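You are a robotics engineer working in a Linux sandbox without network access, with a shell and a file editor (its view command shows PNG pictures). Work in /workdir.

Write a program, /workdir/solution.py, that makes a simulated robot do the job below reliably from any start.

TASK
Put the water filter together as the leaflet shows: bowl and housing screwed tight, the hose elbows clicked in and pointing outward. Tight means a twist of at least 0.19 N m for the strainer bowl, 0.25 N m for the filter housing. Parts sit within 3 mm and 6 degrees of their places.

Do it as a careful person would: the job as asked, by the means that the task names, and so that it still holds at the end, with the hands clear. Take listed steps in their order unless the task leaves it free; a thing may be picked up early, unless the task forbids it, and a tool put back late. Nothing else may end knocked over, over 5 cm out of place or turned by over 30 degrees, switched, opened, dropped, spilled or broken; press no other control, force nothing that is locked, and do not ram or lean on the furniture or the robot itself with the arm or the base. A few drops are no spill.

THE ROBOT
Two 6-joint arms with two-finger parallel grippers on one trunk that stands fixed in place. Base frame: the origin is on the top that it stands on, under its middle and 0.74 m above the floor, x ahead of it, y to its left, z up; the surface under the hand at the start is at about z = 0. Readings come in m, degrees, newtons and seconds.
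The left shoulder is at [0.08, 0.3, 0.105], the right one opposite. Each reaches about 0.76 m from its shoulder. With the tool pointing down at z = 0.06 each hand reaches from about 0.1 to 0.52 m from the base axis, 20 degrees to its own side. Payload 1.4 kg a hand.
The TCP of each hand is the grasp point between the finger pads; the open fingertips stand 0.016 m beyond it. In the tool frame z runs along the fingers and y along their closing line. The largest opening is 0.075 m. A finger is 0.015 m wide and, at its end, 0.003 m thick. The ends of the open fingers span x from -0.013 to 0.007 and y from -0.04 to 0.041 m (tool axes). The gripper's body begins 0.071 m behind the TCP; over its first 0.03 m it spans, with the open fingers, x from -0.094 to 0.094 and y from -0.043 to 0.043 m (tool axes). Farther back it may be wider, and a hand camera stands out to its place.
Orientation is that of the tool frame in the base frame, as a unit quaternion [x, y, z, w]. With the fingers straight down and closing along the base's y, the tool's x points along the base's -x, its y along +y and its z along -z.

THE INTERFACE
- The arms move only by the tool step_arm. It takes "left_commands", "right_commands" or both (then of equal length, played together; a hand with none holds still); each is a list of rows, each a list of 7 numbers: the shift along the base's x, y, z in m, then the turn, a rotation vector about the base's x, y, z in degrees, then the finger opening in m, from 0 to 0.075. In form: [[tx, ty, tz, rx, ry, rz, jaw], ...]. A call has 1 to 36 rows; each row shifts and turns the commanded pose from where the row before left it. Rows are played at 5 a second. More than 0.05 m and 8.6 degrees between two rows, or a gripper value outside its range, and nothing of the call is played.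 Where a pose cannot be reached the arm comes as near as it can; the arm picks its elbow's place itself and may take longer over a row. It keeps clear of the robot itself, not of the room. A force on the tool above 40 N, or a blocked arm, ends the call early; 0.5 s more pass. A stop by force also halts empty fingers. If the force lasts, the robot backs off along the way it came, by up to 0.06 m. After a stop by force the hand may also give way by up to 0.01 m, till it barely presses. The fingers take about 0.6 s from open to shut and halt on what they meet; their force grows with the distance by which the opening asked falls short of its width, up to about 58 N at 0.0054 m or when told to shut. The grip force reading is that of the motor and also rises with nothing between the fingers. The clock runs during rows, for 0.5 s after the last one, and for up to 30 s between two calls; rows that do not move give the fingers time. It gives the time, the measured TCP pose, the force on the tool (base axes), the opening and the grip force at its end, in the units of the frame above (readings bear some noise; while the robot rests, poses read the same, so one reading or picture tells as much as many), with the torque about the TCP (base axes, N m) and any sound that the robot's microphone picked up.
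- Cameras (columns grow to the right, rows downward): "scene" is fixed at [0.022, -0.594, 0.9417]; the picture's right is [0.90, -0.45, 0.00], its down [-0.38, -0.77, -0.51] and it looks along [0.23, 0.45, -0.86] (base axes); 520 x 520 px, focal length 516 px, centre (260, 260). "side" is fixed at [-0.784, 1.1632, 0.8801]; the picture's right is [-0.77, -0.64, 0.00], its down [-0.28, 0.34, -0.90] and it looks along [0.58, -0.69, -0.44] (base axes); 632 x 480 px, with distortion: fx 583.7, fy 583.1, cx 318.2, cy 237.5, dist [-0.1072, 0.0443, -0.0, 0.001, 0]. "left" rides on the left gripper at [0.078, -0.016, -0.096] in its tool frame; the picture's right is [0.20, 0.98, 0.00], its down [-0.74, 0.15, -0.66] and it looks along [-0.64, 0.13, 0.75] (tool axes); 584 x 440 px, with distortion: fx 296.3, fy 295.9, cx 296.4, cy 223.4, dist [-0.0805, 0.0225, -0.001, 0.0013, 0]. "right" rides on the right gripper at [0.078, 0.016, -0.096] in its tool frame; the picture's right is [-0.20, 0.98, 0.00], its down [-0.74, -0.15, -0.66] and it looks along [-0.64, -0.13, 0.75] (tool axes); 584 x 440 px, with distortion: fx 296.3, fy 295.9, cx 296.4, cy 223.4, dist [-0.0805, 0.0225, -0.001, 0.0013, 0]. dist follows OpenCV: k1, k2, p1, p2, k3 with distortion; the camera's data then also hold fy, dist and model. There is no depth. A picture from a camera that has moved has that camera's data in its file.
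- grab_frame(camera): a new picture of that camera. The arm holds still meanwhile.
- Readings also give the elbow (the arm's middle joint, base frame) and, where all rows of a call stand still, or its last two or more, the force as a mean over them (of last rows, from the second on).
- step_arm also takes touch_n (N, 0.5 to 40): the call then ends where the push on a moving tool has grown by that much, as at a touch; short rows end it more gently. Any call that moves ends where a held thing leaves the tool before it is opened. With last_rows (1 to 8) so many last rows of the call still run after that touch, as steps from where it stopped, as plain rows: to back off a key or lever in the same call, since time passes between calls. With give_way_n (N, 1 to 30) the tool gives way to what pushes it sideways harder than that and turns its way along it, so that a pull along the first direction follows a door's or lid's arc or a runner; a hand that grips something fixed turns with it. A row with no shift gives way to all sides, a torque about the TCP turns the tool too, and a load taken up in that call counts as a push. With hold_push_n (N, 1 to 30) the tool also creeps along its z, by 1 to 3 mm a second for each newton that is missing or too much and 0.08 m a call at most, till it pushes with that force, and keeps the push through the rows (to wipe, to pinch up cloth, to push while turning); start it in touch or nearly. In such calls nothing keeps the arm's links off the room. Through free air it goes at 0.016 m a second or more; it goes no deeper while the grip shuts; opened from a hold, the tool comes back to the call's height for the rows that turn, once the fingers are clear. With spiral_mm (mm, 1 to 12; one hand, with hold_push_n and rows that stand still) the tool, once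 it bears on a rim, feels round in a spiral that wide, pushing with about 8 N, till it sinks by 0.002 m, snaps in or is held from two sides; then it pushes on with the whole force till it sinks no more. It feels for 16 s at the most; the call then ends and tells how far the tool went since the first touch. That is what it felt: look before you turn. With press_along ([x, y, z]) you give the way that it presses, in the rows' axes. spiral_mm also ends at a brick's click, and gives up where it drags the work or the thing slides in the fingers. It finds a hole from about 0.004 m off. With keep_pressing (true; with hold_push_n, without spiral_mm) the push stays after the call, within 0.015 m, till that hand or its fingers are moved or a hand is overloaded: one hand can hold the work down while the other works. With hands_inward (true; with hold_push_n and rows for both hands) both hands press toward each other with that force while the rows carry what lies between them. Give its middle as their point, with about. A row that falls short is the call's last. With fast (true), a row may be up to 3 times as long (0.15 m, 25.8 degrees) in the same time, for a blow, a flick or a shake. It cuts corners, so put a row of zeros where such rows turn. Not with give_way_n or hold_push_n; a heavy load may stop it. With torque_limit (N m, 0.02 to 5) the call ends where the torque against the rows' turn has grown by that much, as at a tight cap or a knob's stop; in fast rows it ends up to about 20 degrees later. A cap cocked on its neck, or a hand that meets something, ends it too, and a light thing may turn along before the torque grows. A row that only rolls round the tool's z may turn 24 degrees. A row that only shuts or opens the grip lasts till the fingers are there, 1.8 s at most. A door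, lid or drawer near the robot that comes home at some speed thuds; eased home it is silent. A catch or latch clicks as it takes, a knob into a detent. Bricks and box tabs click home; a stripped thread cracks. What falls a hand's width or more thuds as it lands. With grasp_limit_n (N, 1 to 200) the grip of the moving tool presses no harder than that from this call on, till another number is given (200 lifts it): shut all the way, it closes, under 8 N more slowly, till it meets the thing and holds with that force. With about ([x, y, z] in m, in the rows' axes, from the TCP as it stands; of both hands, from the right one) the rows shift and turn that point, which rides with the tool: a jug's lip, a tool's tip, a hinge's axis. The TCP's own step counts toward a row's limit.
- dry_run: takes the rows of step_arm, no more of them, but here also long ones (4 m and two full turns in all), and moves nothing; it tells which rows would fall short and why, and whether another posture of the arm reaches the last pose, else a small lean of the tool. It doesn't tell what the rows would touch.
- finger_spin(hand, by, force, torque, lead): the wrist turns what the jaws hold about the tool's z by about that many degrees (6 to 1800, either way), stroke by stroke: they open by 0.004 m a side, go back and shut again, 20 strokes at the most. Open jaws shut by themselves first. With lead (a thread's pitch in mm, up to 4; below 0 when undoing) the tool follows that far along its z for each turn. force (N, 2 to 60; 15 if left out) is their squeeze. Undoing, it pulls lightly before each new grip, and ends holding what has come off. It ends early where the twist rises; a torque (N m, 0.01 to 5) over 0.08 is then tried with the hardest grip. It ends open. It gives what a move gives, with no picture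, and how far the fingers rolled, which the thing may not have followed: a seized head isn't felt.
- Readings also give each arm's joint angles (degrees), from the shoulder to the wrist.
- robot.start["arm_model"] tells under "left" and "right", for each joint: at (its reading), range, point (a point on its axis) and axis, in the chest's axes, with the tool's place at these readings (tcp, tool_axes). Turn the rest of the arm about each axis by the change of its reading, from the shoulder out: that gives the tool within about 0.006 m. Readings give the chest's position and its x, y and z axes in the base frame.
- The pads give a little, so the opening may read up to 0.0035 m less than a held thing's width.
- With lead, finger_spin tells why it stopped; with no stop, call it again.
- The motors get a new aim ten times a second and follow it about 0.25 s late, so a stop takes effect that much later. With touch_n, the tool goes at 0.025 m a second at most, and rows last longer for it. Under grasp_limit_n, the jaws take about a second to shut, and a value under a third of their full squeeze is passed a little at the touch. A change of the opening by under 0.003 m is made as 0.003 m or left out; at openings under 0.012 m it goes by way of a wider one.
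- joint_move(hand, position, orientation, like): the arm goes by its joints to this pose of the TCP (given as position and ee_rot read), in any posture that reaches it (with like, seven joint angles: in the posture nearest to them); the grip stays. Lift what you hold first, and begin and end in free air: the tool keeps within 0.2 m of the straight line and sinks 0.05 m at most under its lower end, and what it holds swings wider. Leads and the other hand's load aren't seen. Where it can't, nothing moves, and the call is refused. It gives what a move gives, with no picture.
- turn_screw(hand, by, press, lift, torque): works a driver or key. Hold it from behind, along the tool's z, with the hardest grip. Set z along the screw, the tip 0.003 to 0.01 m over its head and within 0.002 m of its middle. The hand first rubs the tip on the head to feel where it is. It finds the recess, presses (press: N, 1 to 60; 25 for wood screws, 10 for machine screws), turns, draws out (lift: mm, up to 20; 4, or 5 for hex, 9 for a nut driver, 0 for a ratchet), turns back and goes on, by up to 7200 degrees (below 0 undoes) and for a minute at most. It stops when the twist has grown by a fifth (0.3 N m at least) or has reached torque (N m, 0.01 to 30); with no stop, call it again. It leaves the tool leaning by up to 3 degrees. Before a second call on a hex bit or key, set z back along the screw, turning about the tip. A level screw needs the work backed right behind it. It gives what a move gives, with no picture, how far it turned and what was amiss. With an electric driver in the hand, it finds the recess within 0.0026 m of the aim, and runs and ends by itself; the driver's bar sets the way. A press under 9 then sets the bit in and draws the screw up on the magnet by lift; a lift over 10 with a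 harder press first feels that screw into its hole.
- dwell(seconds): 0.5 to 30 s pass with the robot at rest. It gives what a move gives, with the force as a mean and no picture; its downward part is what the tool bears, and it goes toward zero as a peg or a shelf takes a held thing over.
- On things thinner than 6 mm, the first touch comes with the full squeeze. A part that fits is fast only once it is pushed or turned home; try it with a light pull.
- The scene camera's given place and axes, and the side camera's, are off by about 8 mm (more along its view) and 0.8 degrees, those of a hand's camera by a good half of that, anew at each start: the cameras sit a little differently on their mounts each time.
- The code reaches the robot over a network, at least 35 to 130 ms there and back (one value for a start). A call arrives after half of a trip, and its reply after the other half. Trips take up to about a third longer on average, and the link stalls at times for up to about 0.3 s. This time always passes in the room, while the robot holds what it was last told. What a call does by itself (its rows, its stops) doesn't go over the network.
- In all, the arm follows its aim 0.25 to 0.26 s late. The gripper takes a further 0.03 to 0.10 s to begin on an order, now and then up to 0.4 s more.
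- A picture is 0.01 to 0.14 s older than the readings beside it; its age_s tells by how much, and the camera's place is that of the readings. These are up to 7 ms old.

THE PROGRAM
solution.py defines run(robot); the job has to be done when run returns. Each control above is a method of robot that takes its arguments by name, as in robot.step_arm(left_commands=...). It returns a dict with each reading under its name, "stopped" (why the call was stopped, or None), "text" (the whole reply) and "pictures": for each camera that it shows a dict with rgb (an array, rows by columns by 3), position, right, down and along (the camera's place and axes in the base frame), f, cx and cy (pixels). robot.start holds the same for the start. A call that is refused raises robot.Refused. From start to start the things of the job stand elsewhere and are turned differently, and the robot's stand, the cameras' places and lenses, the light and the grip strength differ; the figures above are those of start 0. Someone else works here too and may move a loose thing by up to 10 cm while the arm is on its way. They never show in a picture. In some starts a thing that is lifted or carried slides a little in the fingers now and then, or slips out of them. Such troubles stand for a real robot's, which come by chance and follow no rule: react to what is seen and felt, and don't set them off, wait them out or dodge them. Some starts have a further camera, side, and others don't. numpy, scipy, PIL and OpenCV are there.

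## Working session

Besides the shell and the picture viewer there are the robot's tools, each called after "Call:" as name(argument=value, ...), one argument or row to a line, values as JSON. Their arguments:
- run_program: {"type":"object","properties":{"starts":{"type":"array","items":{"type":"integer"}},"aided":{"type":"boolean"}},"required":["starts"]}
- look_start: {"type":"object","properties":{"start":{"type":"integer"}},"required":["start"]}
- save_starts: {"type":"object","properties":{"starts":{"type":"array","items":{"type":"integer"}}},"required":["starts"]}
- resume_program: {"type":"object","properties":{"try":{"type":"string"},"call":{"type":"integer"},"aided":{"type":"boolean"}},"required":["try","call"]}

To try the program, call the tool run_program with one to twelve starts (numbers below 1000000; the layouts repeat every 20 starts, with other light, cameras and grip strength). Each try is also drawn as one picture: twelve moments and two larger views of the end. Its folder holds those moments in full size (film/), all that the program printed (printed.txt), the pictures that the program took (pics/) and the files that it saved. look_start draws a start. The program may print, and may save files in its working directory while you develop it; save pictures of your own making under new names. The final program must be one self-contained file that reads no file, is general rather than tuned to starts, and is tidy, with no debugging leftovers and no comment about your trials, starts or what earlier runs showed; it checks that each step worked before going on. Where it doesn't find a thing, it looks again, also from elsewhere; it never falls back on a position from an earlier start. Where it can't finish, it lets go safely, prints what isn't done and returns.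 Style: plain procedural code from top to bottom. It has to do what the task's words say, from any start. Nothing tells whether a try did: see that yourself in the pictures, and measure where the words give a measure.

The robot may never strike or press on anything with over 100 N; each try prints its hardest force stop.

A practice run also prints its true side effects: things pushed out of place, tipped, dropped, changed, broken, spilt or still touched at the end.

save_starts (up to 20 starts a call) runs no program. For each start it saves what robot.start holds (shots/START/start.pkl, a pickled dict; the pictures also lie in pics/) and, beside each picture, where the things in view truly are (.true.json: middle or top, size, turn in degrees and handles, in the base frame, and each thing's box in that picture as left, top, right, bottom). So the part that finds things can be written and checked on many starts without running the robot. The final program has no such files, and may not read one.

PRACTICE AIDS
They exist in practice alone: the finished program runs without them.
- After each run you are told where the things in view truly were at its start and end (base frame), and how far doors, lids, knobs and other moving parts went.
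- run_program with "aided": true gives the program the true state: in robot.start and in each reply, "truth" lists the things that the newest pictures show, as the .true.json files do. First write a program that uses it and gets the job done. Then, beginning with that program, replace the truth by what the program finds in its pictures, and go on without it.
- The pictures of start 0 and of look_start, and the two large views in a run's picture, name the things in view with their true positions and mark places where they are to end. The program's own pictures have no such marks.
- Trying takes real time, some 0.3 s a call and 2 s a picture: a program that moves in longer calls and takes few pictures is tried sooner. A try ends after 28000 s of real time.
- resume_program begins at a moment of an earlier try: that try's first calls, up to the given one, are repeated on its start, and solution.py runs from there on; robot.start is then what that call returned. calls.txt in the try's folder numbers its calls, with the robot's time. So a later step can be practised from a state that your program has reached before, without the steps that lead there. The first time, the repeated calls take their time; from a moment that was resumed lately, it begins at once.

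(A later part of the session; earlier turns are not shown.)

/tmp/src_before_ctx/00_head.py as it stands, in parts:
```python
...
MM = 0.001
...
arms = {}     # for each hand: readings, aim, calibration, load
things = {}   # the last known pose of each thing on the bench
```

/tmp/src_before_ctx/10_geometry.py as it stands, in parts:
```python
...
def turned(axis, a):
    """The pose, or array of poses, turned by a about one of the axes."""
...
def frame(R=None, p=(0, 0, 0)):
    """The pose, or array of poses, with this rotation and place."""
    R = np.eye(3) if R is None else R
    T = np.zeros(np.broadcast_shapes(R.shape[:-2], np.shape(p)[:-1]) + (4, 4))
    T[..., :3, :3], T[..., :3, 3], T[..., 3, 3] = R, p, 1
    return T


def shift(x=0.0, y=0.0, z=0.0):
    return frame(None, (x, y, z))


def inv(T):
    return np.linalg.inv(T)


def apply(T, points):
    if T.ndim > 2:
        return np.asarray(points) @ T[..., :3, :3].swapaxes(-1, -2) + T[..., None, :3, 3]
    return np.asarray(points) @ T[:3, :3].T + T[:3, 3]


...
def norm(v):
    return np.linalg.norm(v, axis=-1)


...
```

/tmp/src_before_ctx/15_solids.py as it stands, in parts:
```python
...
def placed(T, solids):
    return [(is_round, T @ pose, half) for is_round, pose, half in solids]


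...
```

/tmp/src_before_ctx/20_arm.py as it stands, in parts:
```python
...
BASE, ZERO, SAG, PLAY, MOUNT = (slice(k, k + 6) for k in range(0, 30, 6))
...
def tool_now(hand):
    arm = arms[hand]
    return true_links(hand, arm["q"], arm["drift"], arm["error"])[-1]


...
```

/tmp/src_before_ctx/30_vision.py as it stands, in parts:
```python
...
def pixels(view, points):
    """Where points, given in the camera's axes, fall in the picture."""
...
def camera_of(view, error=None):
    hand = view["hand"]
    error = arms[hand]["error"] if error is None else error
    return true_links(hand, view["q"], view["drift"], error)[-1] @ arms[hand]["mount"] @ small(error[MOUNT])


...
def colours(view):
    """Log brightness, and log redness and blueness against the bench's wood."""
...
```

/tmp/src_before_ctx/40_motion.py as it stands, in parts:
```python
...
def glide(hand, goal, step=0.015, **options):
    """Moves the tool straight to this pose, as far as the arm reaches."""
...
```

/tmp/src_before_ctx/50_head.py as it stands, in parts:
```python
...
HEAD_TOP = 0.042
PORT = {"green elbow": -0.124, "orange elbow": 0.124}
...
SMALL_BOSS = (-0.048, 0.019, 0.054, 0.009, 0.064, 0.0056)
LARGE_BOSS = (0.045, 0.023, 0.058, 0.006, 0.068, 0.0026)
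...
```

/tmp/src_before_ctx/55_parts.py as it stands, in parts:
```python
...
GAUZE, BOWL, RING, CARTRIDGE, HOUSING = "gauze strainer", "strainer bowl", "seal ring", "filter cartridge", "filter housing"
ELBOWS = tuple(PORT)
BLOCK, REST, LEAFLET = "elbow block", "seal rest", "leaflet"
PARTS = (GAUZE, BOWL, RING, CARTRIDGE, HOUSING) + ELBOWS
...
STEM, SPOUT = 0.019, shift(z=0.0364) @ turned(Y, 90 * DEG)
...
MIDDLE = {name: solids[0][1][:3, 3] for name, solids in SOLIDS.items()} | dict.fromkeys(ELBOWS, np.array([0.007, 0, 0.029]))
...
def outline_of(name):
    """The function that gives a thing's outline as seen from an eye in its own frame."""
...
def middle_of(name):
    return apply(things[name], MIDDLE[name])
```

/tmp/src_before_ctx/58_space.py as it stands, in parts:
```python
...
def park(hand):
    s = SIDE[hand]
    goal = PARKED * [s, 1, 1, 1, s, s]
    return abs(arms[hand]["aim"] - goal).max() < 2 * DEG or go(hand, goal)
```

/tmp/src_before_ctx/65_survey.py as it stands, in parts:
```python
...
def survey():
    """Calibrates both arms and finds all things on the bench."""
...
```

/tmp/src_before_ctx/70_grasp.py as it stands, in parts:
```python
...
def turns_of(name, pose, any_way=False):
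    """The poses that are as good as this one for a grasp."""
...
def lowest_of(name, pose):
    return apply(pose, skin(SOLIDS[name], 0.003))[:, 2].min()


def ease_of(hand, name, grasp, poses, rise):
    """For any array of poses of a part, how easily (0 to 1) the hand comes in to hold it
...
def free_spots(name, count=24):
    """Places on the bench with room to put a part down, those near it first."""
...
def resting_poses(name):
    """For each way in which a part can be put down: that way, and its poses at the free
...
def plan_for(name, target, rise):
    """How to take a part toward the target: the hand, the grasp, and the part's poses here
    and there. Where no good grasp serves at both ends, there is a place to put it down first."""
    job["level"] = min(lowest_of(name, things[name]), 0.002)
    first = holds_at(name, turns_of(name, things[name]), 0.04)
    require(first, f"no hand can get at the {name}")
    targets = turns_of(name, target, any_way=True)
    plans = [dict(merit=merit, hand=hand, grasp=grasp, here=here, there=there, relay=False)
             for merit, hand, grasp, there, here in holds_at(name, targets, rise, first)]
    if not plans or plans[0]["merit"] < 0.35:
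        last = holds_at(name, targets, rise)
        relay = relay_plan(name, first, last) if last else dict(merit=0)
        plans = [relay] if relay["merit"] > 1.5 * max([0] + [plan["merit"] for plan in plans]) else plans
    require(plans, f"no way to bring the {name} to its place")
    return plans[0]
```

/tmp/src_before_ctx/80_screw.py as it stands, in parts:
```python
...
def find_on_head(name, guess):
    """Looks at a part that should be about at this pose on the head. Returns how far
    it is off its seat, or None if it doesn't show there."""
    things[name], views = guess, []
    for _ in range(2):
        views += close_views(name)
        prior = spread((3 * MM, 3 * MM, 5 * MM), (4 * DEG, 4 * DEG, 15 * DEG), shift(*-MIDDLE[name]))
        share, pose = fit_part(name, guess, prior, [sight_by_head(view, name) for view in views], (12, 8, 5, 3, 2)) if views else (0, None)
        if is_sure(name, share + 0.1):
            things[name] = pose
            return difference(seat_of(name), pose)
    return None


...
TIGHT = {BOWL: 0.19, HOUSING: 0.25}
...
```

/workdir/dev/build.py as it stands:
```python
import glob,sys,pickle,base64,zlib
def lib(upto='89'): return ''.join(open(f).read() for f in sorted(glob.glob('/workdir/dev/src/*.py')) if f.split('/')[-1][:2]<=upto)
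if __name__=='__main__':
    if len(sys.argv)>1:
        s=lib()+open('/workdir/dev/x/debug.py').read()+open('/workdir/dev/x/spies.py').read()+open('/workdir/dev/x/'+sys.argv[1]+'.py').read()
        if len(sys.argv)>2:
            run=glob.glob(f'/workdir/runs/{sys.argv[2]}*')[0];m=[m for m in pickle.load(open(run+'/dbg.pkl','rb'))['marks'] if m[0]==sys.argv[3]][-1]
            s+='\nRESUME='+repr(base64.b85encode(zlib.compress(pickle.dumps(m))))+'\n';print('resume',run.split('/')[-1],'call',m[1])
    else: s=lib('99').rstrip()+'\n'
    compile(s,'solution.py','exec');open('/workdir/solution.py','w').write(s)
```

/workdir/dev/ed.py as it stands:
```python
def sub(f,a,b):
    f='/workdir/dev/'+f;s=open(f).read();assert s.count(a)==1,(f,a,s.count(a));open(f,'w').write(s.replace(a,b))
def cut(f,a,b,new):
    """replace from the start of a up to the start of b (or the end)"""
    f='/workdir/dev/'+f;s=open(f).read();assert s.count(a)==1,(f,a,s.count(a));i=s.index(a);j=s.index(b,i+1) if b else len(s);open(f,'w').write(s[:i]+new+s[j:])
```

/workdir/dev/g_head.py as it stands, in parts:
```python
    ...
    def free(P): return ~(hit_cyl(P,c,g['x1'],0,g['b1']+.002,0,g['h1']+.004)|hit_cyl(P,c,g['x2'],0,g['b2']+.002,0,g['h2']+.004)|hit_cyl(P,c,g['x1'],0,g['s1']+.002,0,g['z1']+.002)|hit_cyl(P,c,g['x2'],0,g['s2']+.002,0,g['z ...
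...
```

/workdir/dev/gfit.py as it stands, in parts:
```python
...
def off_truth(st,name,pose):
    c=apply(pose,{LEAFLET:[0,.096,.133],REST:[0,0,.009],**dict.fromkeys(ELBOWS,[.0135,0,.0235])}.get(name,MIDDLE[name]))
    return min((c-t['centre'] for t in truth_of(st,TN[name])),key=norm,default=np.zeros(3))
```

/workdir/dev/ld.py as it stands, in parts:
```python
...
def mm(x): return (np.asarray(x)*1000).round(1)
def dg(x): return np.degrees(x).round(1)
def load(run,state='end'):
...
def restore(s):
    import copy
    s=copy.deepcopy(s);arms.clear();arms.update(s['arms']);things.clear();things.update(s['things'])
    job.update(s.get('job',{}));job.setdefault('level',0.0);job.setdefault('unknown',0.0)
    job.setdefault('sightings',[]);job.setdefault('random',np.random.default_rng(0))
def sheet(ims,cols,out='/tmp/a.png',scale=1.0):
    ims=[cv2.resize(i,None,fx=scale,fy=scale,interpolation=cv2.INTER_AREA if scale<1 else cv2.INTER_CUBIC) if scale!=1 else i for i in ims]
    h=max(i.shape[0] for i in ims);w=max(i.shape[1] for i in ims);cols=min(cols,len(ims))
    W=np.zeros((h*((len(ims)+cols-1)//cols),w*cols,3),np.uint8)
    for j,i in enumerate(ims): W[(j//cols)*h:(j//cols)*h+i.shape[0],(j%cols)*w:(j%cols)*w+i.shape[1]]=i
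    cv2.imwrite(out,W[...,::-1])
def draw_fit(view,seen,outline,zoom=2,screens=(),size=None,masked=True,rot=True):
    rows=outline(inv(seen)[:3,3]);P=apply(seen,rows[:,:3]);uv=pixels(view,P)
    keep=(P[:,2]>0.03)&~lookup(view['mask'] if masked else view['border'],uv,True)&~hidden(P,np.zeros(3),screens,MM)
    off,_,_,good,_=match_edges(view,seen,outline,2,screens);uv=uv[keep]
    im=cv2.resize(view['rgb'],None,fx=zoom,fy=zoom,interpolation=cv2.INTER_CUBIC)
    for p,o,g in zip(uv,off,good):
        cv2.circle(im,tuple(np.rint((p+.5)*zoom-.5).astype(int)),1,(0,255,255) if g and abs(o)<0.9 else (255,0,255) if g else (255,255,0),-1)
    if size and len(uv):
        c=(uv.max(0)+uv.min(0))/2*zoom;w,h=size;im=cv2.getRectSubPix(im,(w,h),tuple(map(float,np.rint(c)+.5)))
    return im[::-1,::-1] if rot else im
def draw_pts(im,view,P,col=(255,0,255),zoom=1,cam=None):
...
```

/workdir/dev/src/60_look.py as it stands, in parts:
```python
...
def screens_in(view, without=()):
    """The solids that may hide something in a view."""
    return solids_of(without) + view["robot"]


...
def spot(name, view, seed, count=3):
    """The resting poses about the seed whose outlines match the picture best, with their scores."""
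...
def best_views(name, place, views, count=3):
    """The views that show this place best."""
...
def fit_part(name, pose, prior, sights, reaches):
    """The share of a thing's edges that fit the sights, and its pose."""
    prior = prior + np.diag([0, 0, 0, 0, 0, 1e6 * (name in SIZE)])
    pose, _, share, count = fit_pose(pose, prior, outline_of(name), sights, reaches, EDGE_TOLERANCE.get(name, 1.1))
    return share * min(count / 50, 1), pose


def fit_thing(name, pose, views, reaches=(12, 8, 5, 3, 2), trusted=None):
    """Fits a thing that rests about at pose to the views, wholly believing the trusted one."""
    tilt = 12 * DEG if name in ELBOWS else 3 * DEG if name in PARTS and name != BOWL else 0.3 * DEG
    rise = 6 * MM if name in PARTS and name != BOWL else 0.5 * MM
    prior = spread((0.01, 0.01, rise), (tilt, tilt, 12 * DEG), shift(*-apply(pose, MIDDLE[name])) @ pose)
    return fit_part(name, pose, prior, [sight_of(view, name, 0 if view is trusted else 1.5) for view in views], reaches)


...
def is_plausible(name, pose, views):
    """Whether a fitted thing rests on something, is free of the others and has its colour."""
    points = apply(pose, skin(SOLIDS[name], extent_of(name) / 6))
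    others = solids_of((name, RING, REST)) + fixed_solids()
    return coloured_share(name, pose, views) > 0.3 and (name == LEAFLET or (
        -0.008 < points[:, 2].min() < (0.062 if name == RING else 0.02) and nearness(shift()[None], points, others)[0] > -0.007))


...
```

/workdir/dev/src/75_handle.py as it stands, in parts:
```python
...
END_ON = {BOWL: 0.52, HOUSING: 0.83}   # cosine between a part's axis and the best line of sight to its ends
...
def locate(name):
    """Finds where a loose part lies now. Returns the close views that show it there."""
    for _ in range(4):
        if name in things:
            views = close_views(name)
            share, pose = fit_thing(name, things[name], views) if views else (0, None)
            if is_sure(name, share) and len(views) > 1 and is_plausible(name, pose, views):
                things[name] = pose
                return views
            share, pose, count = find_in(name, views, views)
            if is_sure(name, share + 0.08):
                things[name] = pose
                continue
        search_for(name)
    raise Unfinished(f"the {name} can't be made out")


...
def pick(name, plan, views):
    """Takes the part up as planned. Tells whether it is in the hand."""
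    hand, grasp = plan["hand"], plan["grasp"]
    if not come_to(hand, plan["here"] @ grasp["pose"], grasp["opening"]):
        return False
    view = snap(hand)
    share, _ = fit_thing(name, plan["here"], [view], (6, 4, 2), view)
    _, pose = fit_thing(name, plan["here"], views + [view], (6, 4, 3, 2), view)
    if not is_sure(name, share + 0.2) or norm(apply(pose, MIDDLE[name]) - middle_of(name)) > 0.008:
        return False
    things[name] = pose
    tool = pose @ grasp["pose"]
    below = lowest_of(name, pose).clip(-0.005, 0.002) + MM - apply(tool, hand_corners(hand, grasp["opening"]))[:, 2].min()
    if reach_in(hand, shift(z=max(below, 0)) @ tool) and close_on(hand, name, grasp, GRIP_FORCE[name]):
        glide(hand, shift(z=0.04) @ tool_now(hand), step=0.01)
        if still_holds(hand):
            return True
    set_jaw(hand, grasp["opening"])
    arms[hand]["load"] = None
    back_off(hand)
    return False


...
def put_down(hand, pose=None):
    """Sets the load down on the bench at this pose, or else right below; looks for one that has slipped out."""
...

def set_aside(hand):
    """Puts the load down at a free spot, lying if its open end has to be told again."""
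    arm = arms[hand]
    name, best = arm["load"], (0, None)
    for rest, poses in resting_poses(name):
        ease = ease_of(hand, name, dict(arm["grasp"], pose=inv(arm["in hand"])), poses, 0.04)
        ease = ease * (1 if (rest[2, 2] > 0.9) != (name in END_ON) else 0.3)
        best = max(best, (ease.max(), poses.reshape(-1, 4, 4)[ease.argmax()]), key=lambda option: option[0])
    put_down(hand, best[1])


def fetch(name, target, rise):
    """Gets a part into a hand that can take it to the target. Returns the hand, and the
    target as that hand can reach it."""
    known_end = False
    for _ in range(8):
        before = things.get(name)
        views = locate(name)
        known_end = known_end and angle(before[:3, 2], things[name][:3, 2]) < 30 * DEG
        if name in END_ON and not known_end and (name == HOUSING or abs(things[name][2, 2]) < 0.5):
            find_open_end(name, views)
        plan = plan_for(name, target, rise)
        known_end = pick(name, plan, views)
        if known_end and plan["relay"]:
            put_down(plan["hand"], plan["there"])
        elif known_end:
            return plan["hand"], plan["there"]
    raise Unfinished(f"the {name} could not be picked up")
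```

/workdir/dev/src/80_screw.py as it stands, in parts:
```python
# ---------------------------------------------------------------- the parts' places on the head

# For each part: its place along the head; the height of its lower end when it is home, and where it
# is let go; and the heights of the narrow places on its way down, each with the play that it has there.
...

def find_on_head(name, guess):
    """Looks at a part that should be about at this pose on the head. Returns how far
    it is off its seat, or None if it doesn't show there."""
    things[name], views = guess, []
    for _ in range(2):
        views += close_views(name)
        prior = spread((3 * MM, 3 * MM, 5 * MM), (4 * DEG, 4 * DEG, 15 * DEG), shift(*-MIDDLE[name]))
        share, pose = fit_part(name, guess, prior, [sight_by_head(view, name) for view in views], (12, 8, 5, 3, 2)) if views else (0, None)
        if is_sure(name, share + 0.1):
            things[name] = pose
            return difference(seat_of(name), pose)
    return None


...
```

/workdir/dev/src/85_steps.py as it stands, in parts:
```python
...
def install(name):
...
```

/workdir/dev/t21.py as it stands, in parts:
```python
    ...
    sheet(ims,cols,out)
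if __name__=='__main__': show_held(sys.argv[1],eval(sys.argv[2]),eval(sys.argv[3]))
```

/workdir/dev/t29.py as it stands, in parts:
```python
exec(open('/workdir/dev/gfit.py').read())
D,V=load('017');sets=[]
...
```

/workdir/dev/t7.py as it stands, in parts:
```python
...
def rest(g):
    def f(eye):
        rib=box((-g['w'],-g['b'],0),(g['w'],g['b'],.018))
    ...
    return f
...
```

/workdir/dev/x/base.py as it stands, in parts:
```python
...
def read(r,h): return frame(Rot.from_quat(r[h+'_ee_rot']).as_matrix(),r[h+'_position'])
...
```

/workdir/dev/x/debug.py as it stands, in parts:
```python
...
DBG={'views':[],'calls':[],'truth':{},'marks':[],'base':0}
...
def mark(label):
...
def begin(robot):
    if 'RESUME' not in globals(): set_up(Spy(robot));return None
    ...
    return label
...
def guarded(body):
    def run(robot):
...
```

```bash
cd /workdir/dev; python3 - <<'E'
from ed import *
cut('src/80_screw.py','# For each part: its place along the head;','def find_on_head(','')
sub('src/80_screw.py',"# ---------------------------------------------------------------- the parts' places on the head","# ---------------------------------------------------------------- checking a part on the head")
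sub('src/55_parts.py','''    return apply(things[name], MIDDLE[name])
''','''    return apply(things[name], MIDDLE[name])


# ---------------------------------------------------------------- the parts' places on the head

# For each part: its place along the head; the height of its lower end when it is home, and where it
# is let go; and the heights of the narrow places on its way down, each with the play that it has there.
WAY_DOWN = {GAUZE: (SMALL_BOSS[0], 0.054, 0.054, [(0.064, 0.9 * MM)]),
            BOWL: (SMALL_BOSS[0], 0.042, 0.051, [(0.094, 2 * MM), (0.054, MM)]),
            RING: (LARGE_BOSS[0], 0.042, 0.0575, [(0.062, 0.9 * MM)]),
            CARTRIDGE: (LARGE_BOSS[0], 0.058, 0.058, [(0.068, 0.9 * MM)]),
            HOUSING: (LARGE_BOSS[0], 0.046, 0.053, [(0.138, 2 * MM), (0.058, MM)])} | {
    name: (x, HEAD_TOP - STEM, 0.034, [(HEAD_TOP, 0.8 * MM)]) for name, x in PORT.items()}
HOVER = 0.009


def seat_of(name):
    x, height, _, _ = WAY_DOWN[name]
    return things["head"] @ shift(x, 0, height) @ turned(Z, math.pi * (x < 0))


def at_height(pose, height):
    return shift(z=height - pose[2, 3]) @ pose


def is_over_seat(name, pose):
    return name in WAY_DOWN and norm((pose - seat_of(name))[:2, 3]) < 0.012 and pose[2, 2] > 0.8


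def lift_for(name):
    """How far a part has to be lifted to come free."""
    pose = things[name]
    return max(WAY_DOWN[name][3][0][0] + HOVER - pose[2, 3], 0.01) if is_over_seat(name, pose) else 0.04
''')
sub('src/60_look.py','(name == LEAFLET or (\n','(name == LEAFLET or is_over_seat(name, pose) or (\n')
sub('src/70_grasp.py','turns_of(name, things[name]), 0.04)','turns_of(name, things[name]), lift_for(name))')
sub('src/75_handle.py','glide(hand, shift(z=0.04) @ tool_now(hand), step=0.01)','glide(hand, shift(z=lift_for(name)) @ tool_now(hand), step=0.01)')
cut('src/75_handle.py','def set_aside(','def fetch(','''def set_aside(hand):
    """Puts the load down at a free spot: lying if its open end has to be told again,
    and just as it is held if there is no better way."""
    arm = arms[hand]
    name, best = arm["load"], (0, None)
    held = tool_now(hand) @ arm["in hand"]
    held = shift(*-apply(held, MIDDLE[name])[:2], -lowest_of(name, held)) @ held
    ways = [(1 if (rest[2, 2] > 0.9) != (name in END_ON) else 0.3, poses) for rest, poses in resting_poses(name)]
    ways.append((0.05, frame(None, free_spots(name))[:, None] @ turned(Z, np.radians(np.arange(0, 360, 30))) @ held))
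    for worth, poses in ways:
        ease = worth * ease_of(hand, name, dict(arm["grasp"], pose=inv(arm["in hand"])), poses, 0.04)
        best = max(best, (ease.max(), poses.reshape(-1, 4, 4)[ease.argmax()]), key=lambda option: option[0])
    put_down(hand, best[1])


''')
E
cat > x/full.py <<'E'
def clock(): return [c[2]['time'] for c in DBG['calls'] if 'time' in c[2]][-1]
_set_on=set_on
def set_on(name):
    r=_set_on(name);mark(name+(' on' if r else ' aside'));return r
_pick=pick
def pick(name,plan,views):
    r=_pick(name,plan,views)
    return r
def body(robot):
    at=begin(robot)
    if at is None: survey();mark('survey');print('  found',len(things),'t',clock());at='survey'
    todo=list(PARTS)
    if at!='survey':
        name,_,how=at.rpartition(' ');todo=todo[todo.index(name)+(how=='done'):]
        if how=='on' and (screw_tight if name in TIGHT else click_in if name in ELBOWS else is_home)(name): mark(name+' done');todo.pop(0)
    for name in todo[:globals().get('STEPS',9)]:
        install(name);mark(name+' done');print('  t',clock(),'cpu',round(time.process_time()))
    for hand in arms: park(hand)
run=guarded(body)
E
python3 build.py full
```

```text
(no output)
```

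Call:
run_program(
  starts=[4,5],
  aided=true,
)

```text
start 4: the program ran to its end; ended at 579 s after 191 calls; force stops 0; side effects: none; picture: runs/020_start4/film.png
truly, at the start (base frame, m): gauze strainer middle [0.509, 0.27, 0.02], turned 45.0 degrees; seal ring middle [0.167, -0.253, 0.02], turned 75.0 degrees; filter cartridge middle [0.169, -0.136, 0.04], turned -54.0 degrees; strainer bowl middle [0.198, 0.335, 0.024], turned -7.0 degrees; filter housing middle [0.442, -0.176, 0.029], turned -16.0 degrees; hose elbow middle [0.427, -0.036, 0.008], turned 111.0 degrees; hose elbow middle [0.155, 0.181, 0.008], turned 152.0 degrees; elbow block middle [0.375, 0.24, 0.013], turned -90.0 degrees; filter leaflet middle [0.619, -0.156, 0.133], turned -88.0 degrees; seal rest middle [0.167, -0.253, 0.009], turned -105.0 degrees
truly, at the end (base frame, m): gauze strainer middle [0.3, -0.001, 0.074], turned 2.0 degrees; seal ring middle [0.167, -0.253, 0.02], turned 75.0 degrees; filter cartridge middle [0.169, -0.136, 0.04], turned -54.0 degrees; strainer bowl middle [0.198, 0.335, 0.024], turned -7.0 degrees; filter housing middle [0.442, -0.176, 0.029], turned -16.0 degrees; hose elbow middle [0.427, -0.036, 0.008], turned 111.0 degrees; hose elbow middle [0.155, 0.181, 0.008], turned 152.0 degrees; elbow block middle [0.375, 0.24, 0.013], turned -90.0 degrees; seal rest middle [0.167, -0.253, 0.009], turned -105.0 degrees
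  find_in strainer bowl 0.70/2
== mark survey call 101 view 42
  found 11 t 352.7
  plan_for gauze strainer left merit 0.92 lean -12 w26
  close_on True gap 25.0 force 11.7
  measure_load True views [46, 45] vs nominal [ 0.7  0.5 -0.8] [ 0.1 -0.3  0. ]
  bring_down True at [ 0.4 -1.4  2.2]
== mark gauze strainer on call 148 view 47
  find_on_head gauze strainer [ 0.2 -0.5 -0.3] [-0.   0.4  0. ]
== mark gauze strainer done call 153 view 49
  t 456.2 cpu 54
  find_in strainer bowl 0.40/2
  find_in strainer bowl 0.64/2
  search_for strainer bowl [212.8 331.8  24. ]
  find_in strainer bowl 0.40/2
  search_for strainer bowl [209.7 330.6  23.8]
  find_in strainer bowl 0.54/2
  search_for strainer bowl [209.3 333.2  24. ]
  find_in strainer bowl 0.42/2
  find_in strainer bowl 0.64/2
  search_for strainer bowl [211.9 331.9  24.1]
Traceback (most recent call last):
  File "solution.py", line 2155, in run
    try: body(robot)
         ~~~~^^^^^^^
  File "solution.py", line 2198, in body
    install(name);mark(name+' done');print('  t',clock(),'cpu',round(time.process_time()))
    ~~~~~~~^^^^^^
  File "solution.py", line 2103, in install
    if set_on(name) and finish(name):
       ~~~~~~^^^^^^
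  File "solution.py", line 2185, in set_on
    r=_set_on(name);mark(name+(' on' if r else ' aside'));return r
  File "solution.py", line 2085, in set_on
    hand, there = fetch(name, at_height(seat_of(name), lowest), top - lowest)
                  ~~~~~^^^^^^^^^^^^^^^^^^^^^^^^^^^^^^^^^^^^^^^^^^^^^^^^^^^^^^
  File "solution.py", line 1876, in fetch
    views = locate(name)
  File "solution.py", line 1684, in locate
    raise Unfinished(f"the {name} can't be made out")
<run_path>.Unfinished: the strainer bowl can't be made out

start 5: the program ran to its end; ended at 267 s after 81 calls; force stops 0; side effects: none; picture: runs/020_start5/film.png
truly, at the start (base frame, m): gauze strainer middle [0.229, 0.186, 0.02], turned -102.0 degrees; seal ring middle [0.304, -0.326, 0.02], turned 114.0 degrees; filter cartridge middle [0.471, -0.364, 0.04], turned -89.0 degrees; strainer bowl middle [0.294, 0.171, 0.024], turned -90.0 degrees; filter housing middle [0.191, -0.456, 0.029], turned 116.0 degrees; hose elbow middle [0.154, 0.265, 0.008], turned -85.0 degrees; hose elbow middle [0.283, 0.354, 0.008], turned -101.0 degrees; elbow block middle [0.375, 0.24, 0.013], turned -90.0 degrees; seal rest middle [0.304, -0.326, 0.009], turned -66.0 degrees; filter leaflet middle [0.535, -0.066, 0.133], turned -95.0 degrees
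truly, at the end (base frame, m): gauze strainer middle [0.229, 0.186, 0.02], turned -102.0 degrees; seal ring middle [0.304, -0.326, 0.02], turned 114.0 degrees; filter cartridge middle [0.471, -0.364, 0.04], turned -89.0 degrees; strainer bowl middle [0.294, 0.171, 0.024], turned -90.0 degrees; filter housing middle [0.191, -0.456, 0.029], turned 116.0 degrees; hose elbow middle [0.154, 0.265, 0.008], turned -85.0 degrees; hose elbow middle [0.283, 0.354, 0.008], turned -101.0 degrees; elbow block middle [0.375, 0.24, 0.013], turned -90.0 degrees; filter leaflet middle [0.535, -0.066, 0.133], turned -95.0 degrees; seal rest middle [0.304, -0.326, 0.009], turned -66.0 degrees
Traceback (most recent call last):
  File "solution.py", line 2155, in run
    try: body(robot)
         ~~~~^^^^^^^
  File "solution.py", line 2192, in body
    if at is None: survey();mark('survey');print('  found',len(things),'t',clock());at='survey'
                   ~~~~~~^^
  File "solution.py", line 1443, in survey
    share, pose, count = find_in(name, views, views)
                         ~~~~~~~^^^^^^^^^^^^^^^^^^^^
  File "solution.py", line 2149, in g
    n=len(DBG['calls']);r=f(*a,**k);s=show(r,len(DBG['calls'])-n,*a,**k)
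                          ~^^^^^^^^
  File "solution.py", line 1348, in find_in
    share, pose = fit_thing(name, centred_on_paper(pose, views), best_views(name, pose[:3, 3], views, 5))
                  ~~~~~~~~~^^^^^^^^^^^^^^^^^^^^^^^^^^^^^^^^^^^^^^^^^^^^^^^^^^^^^^^^^^^^^^^^^^^^^^^^^^^^^^
  File "solution.py", line 1301, in fit_thing
    return fit_part(name, pose, prior, [sight_of(view, name, 0 if view is trusted else 1.5) for view in views], reaches)
  File "solution.py", line 1292, in fit_part
    pose, _, share, count = fit_pose(pose, prior, outline_of(name), sights, reaches, EDGE_TOLERANCE.get(name, 1.1))
                            ~~~~~~~~^^^^^^^^^^^^^^^^^^^^^^^^^^^^^^^^^^^^^^^^^^^^^^^^^^^^^^^^^^^^^^^^^^^^^^^^^^^^^^^
  File "solution.py", line 494, in fit_pose
    offset, slope, normal, good, tones = (np.concatenate(x) for x in zip(*found))
    ^^^^^^^^^^^^^^^^^^^^^^^^^^^^^^^^^^
ValueError: not enough values to unpack (expected 5, got 0)
```

```bash
cd /workdir/dev; python3 - <<'E'
from ed import *
sub('src/60_look.py','''    prior = prior + np.diag([0, 0, 0, 0, 0, 1e6''','''    if not sights:
        return 0.0, pose
    prior = prior + np.diag([0, 0, 0, 0, 0, 1e6''')
sub('src/75_handle.py','fit_thing(name, things[name], views) if views else (0, None)','fit_thing(name, things[name], views)')
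sub('src/80_screw.py',', (12, 8, 5, 3, 2)) if views else (0, None)',', (12, 8, 5, 3, 2))')
E
cat gfit.py | head -40; cat > t30.py <<'E'
exec(open('/workdir/dev/gfit.py').read())
def show(run,name,ns,cols=4,size=380,zoom=2,pose=None,raw=False):
    D,V=load(run);ims=[]
    for n in ns:
        v=V[n];restore(v['state']);p=things.get(name) if pose is None else pose
        if p is None: p=last
        last=p
        im=draw_fit(v,inv(camera_of(v))@p,outline_of(name),zoom,screens=placed(inv(camera_of(v)),screens_in(v,(name,REST))),size=(size,size)).copy()
        cv2.putText(im,str(n),(5,25),0,0.8,(255,255,255),2);ims.append(im)
    sheet(ims,cols)
if __name__=='__main__': show(sys.argv[1],eval(sys.argv[2]),eval(sys.argv[3]),*map(eval,sys.argv[4:]))
E
python3 t30.py 020_start4 BOWL "range(49,61)" && echo ok
```

```text
exec(open('/workdir/dev/ld.py').read())
def geo_fit(sets,model,g,free,prior,reaches=(8,5,3,2,2)):
    """sets: list of [pose, views]; model(g)->outline"""
    for it in range(4):
        for S in sets:
            S[0],_,sh,n=fit_pose(S[0],prior,model(g),[(v,v['C'],(),0.5) for v in S[1]],reaches if it==0 else (3,2));S[2:]=[sh,n]
        A=[];b=[]
        for pose,vs,*_ in sets:
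            Js=[];rs=[];Gs=[]
            for v in vs:
                seen=inv(v['C'])@pose;eye=inv(seen)[:3,3];rows=model(g)(eye)
                P=apply(seen,rows[:,:3]);keep=(P[:,2]>0.03)&~lookup(v['mask'],pixels(v,P),True)
                off,sl,_,good,_=match_edges(v,seen,model(g),3 if it<2 else 2)
                if not len(off): continue
                G=[]
                for k in free:
                    r2=model(dict(g,**{k:g[k]+1e-8}))(eye)
                    G.append((sl[:,:3]*(r2[keep,:3]-rows[keep,:3])).sum(1)/1e-8 if len(r2)==len(rows) else np.zeros(len(off)))
                w=good/np.sqrt(1+(off/0.8)**2);Js.append(sl*w[:,None]);rs.append(off*w);Gs.append(np.array(G).T*w[:,None])
            J,r,G=np.vstack(Js),np.concatenate(rs),np.vstack(Gs);K=np.linalg.inv(J.T@J+prior)
            A.append(G.T@G-G.T@J@K@J.T@G);b.append(G.T@r-G.T@J@K@J.T@r)
        d=np.linalg.solve(sum(A)+np.eye(len(free))*1e6,sum(b))
        for k,x in zip(free,d): g[k]+=x
    print({k:round(float(g[k])*1000,2) for k in free},[(round(S[2],2),S[3]) for S in sets])
    return g
def seen_in(V,p,maxd=0.3):
    L=[]
    for v in V:
        v['C']=camera_of(v);P=apply(inv(v['C']),p)
        if P[2]>0.05 and norm(P)<maxd and not lookup(v['mask'],pixels(v,P)[None],True)[0]: L.append((norm(P),v))
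    return [v for d,v in sorted(L,key=lambda x:x[0])]
def truth_of(st,name): return [t for t in {(t['name'],tuple(t['centre'])):t for f in glob.glob(f'/workdir/shots/{st%20}/pics/*.true.json') for t in json.load(open(f))['things']}.values() if t['name']==name]
TN={GAUZE:GAUZE,BOWL:BOWL,RING:RING,CARTRIDGE:CARTRIDGE,HOUSING:HOUSING,ELBOWS[0]:'hose elbow',ELBOWS[1]:'hose elbow',BLOCK:BLOCK,REST:REST,LEAFLET:'filter leaflet'}
def off_truth(st,name,pose):
    c=apply(pose,{LEAFLET:[0,.096,.133],REST:[0,0,.009],**dict.fromkeys(ELBOWS,[.0135,0,.0235])}.get(name,MIDDLE[name]))
    return min((c-t['centre'] for t in truth_of(st,TN[name])),key=norm,default=np.zeros(3))
ok
```

View /tmp/a.png

```text
read_image /tmp/a.png failed: ret.returncode=1, ret.stderr=b'convert: the picture is 4672x2640 pixels; each side may be at most 4096\n'
```

```bash
cd /workdir/dev; python3 - <<'E'
from ed import *
sub('ld.py',"    return im[::-1,::-1] if rot else im","    elif size: im=cv2.resize(im,size,interpolation=cv2.INTER_AREA)\n    return im[::-1,::-1] if rot else im")
E
python3 t30.py 020_start4 BOWL "range(49,61)" && echo ok
```

```text
ok
```

View /tmp/a.png

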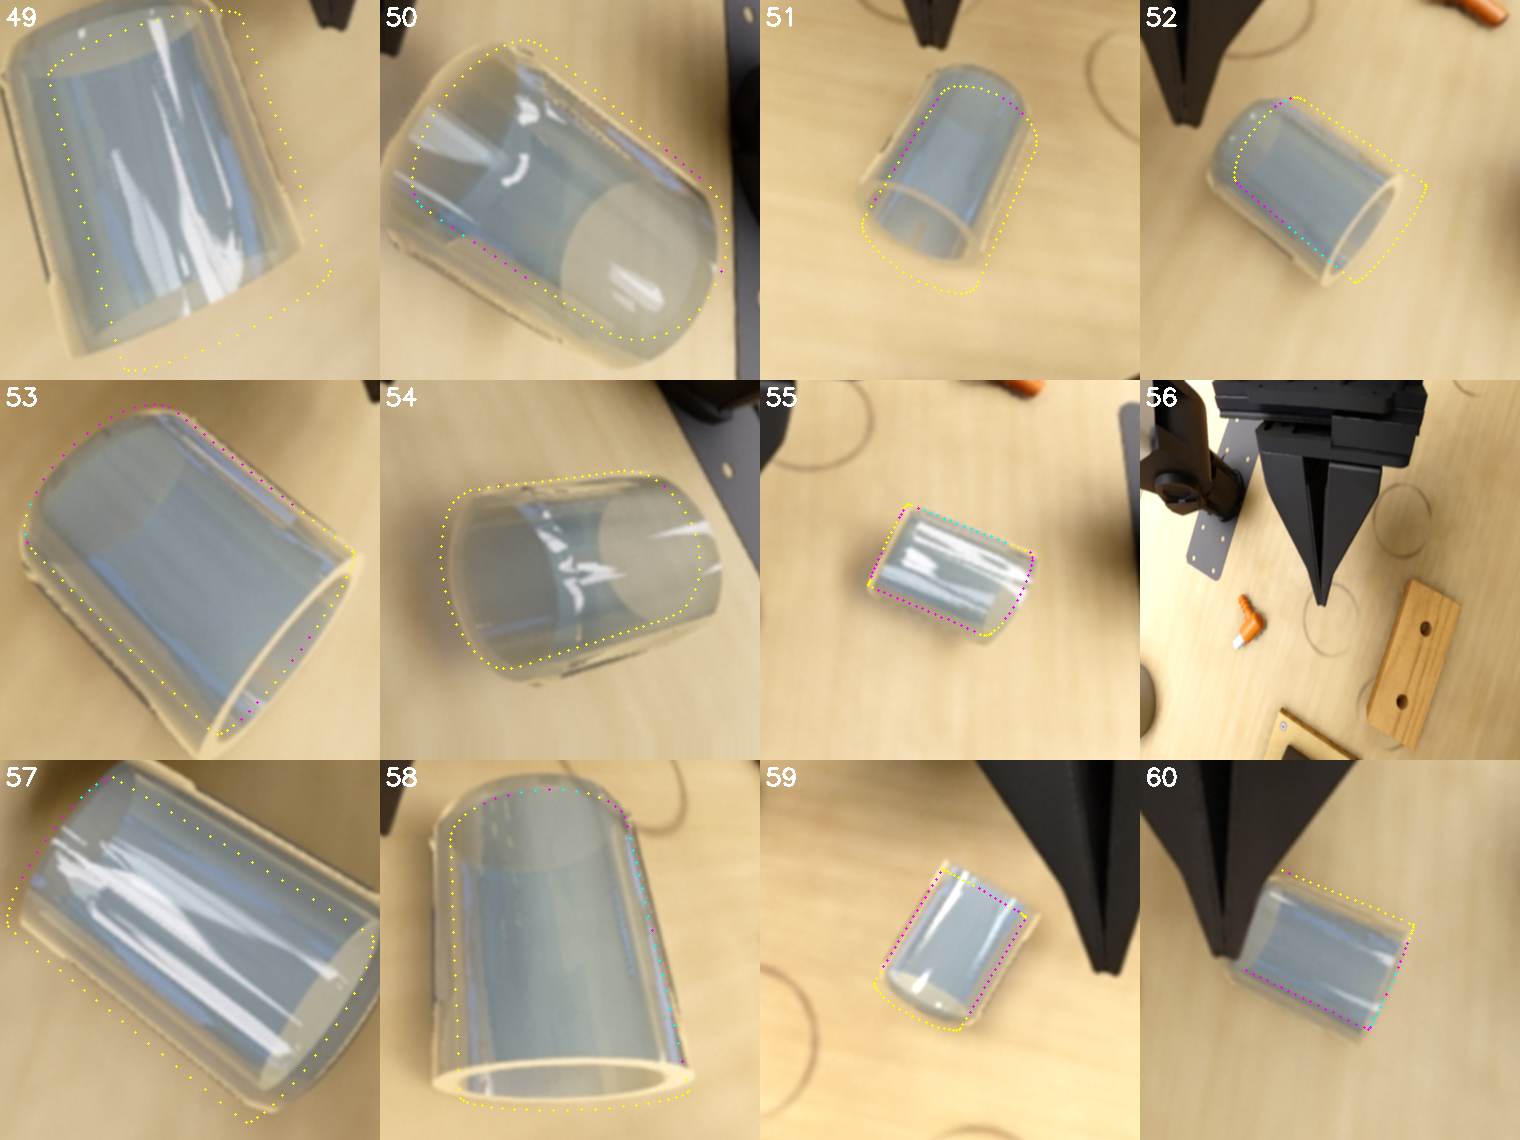

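```bash
cd /workdir/dev; cat > t31.py <<'E'
exec(open('/workdir/dev/gfit.py').read())
D,V=load('020_start4');restore(V[49]['state'])
for n in things:
    if n!='head': print(n,mm(off_truth(4,n,things[n])))
print('head',things['head'][:3,3],dg(math.atan2(things['head'][1,0],things['head'][0,0])))
for h in arms:
    e=arms[h]['error'];print(h,mm(e[:3]),dg(e[3:6]),'zero',dg(e[ZERO]),'sag',np.degrees(e[SAG]).round(2),'mount',mm(e[24:27]),dg(e[27:]))
print([(s['hand'][0],round(s['chi']),round(s['share'],2)) for s in D['sightings']])
p0=things[BOWL]
for n in range(49,len(V)):
    v=V[n];restore(v['state']);things[BOWL]=p0
    if not best_views(BOWL,middle_of(BOWL),[v]): continue
    g=spot(BOWL,v,middle_of(BOWL),1)[0]
    sh,p=fit_thing(BOWL,g[1],[v],trusted=v)
    print(n,v['hand'],dg(v['q']),'d',mm(norm(camera_of(v)[:3,3]-middle_of(BOWL))),round(g[0],2),round(sh,2),mm(apply(p,MIDDLE[BOWL])),dg(math.atan2(p[1,2],p[0,2]))%180)
E
python3 t31.py
```

```text
leaflet [  7.4 -10.9   0.3]
filter housing [ 3.4 -3.9 -4.6]
seal ring [ 2.5 -0.4 -1.6]
seal rest [ 3.3  0.9 -0.2]
elbow block [12.6 -3.9 -0.1]
green elbow [ 6.4 -5.9 -0. ]
orange elbow [11.4  1.  -0.9]
filter cartridge [ 4.5  1.3 -1.2]
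gauze strainer [-200.8 -274.3   53.7]
strainer bowl [ 5.5 -4.   0.3]
head [ 0.3066 -0.0526  0.    ] -91.2
left [-2.  -0.4 -0.4] [-0.4 -0.9 -0.4] zero [-1.4  0.2  0.4 -4.6  1.8 -1.6] sag [0.   0.06 0.04 0.2  0.34 0.  ] mount [-2.9  2.3 -0.6] [-0.4  0.1  0.2]
right [ 1.7  0.4 -2.3] [-0.3 -1.6 -0.4] zero [-1.7  1.   0.2 -0.6  2.8  0.9] sag [0.   0.05 0.01 0.29 0.67 0.  ] mount [-2.2 -0.6  3.4] [ 0.1 -0.3 -0.3]
[('l', 6, 0.99), ('l', 3, 0.92), ('l', 3, 0.95), ('l', 8, 0.78), ('l', 7, 0.89), ('l', 8, 0.99), ('l', 2, 0.98), ('l', 3, 0.87), ('l', 4, 0.93), ('l', 0, 0.98), ('l', 3, 0.9), ('r', 1, 0.95), ('r', 1, 1.0), ('r', 3, 0.98), ('r', 1, 0.99), ('r', 7, 0.89), ('r', 1, 0.97), ('r', 1, 0.98), ('r', 4, 0.95), ('r', 1, 0.98), ('r', 6, 0.96), ('r', 0, 0.98)]
49 left [-17.9   7.8  34.3 -15.3   1.5 -33.6] d 137.2 0.48 0.24 [213.2 337.2  24.3] 153.1
50 left [-17.2  23.2  24.5  -7.5   6.  -74.3] d 147.8 0.38 0.13 [206.7 331.9  24.3] 154.5
51 left [ 24.8 -22.   29.   -5.  -11.1 -27.7] d 226.7 0.49 0.46 [214.3 334.8  23.9] 154.4
52 left [  9.9 -25.1  32.5  -8.7  -0.5 -83.1] d 233.2 0.48 0.71 [212.5 331.4  24. ] 161.4
53 left [ -4.9 -20.6  43.8  -9.9 -12.9 -77.9] d 145.0 0.49 0.6 [211.9 333.9  24.2] 159.9
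54 left [-30.8  10.3  27.9  -5.    9.  -96.4] d 188.9 0.31 0.04 [207.7 339.7  24. ] 160.3
55 left [  6.8  -0.7  11.7 -11.   20.4 -94.6] d 314.9 0.48 0.78 [209.5 331.   23.8] 160.4
57 left [ 51.4  -8.5  46.4 -10.7  -5.6  54.7] d 138.9 0.61 0.53 [214.  338.5  23.9] 160.6
58 left [ 25.   17.4  23.6 -13.2 -20.1 -55.7] d 138.5 0.52 0.69 [211.2 327.5  23.1] 161.1
59 left [ 88.7 -45.1  46.1  -5.3 -35.   96.5] d 272.8 0.59 0.89 [206.7 334.1  24.1] 159.6
60 left [-29.8 -23.7  40.6  -5.4  27.2 -56.6] d 232.4 0.46 0.64 [203.1 335.3  28.9] 57.7
61 left [-13.1  -4.2  43.  -33.   22.6 -37.9] d 130.9 0.48 0.56 [213.1 336.7  24.3] 159.4
62 left [-9.  24.2 16.6 -7.5  8.2 30.4] d 177.2 0.37 0.17 [204.3 338.2  24. ] 165.0
63 left [  3.1 -22.6  28.1  -5.8   0.5 -34.5] d 227.6 0.47 0.53 [214.  336.6  23.9] 159.2
64 left [-10.7 -37.1  37.5  -7.1  17.5  91.6] d 236.0 0.48 0.72 [210.7 333.6  24.1] 161.0
```

```bash
cd /workdir/dev; cat > t32.py <<'E'
exec(open('/workdir/dev/gfit.py').read())
ims=[]
for run,ns in (('020_start4',(49,50,53,54,57,62)),('011',(0,1,2,3)),('010_start1',None)):
    D,V=load(run)
    if ns is None:
        ns=[v['n'] for v in best_views(BOWL,middle_of(BOWL),V,2)]
    for n in ns:
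        v=V[n];restore(v['state']) if BOWL in v['state']['things'] else restore(D['end'])
        c=pixels(v,apply(inv(camera_of(v)),middle_of(BOWL)))
        l,r,b=colours(v);g=np.clip((b-r+0.1)/1.0,0,1)*255
        im=cv2.applyColorMap(g.astype(np.uint8),cv2.COLORMAP_TURBO)[...,::-1].copy()
        s=int(0.09*v['f']/norm(camera_of(v)[:3,3]-middle_of(BOWL)))
        ims.append(np.vstack([cv2.resize(cv2.getRectSubPix(x,(s,s),tuple(map(float,c))),(250,250))[::-1,::-1] for x in (v['rgb'],im)]))
sheet(ims,6)
E
python3 t32.py && echo ok
```

```text
ok
```

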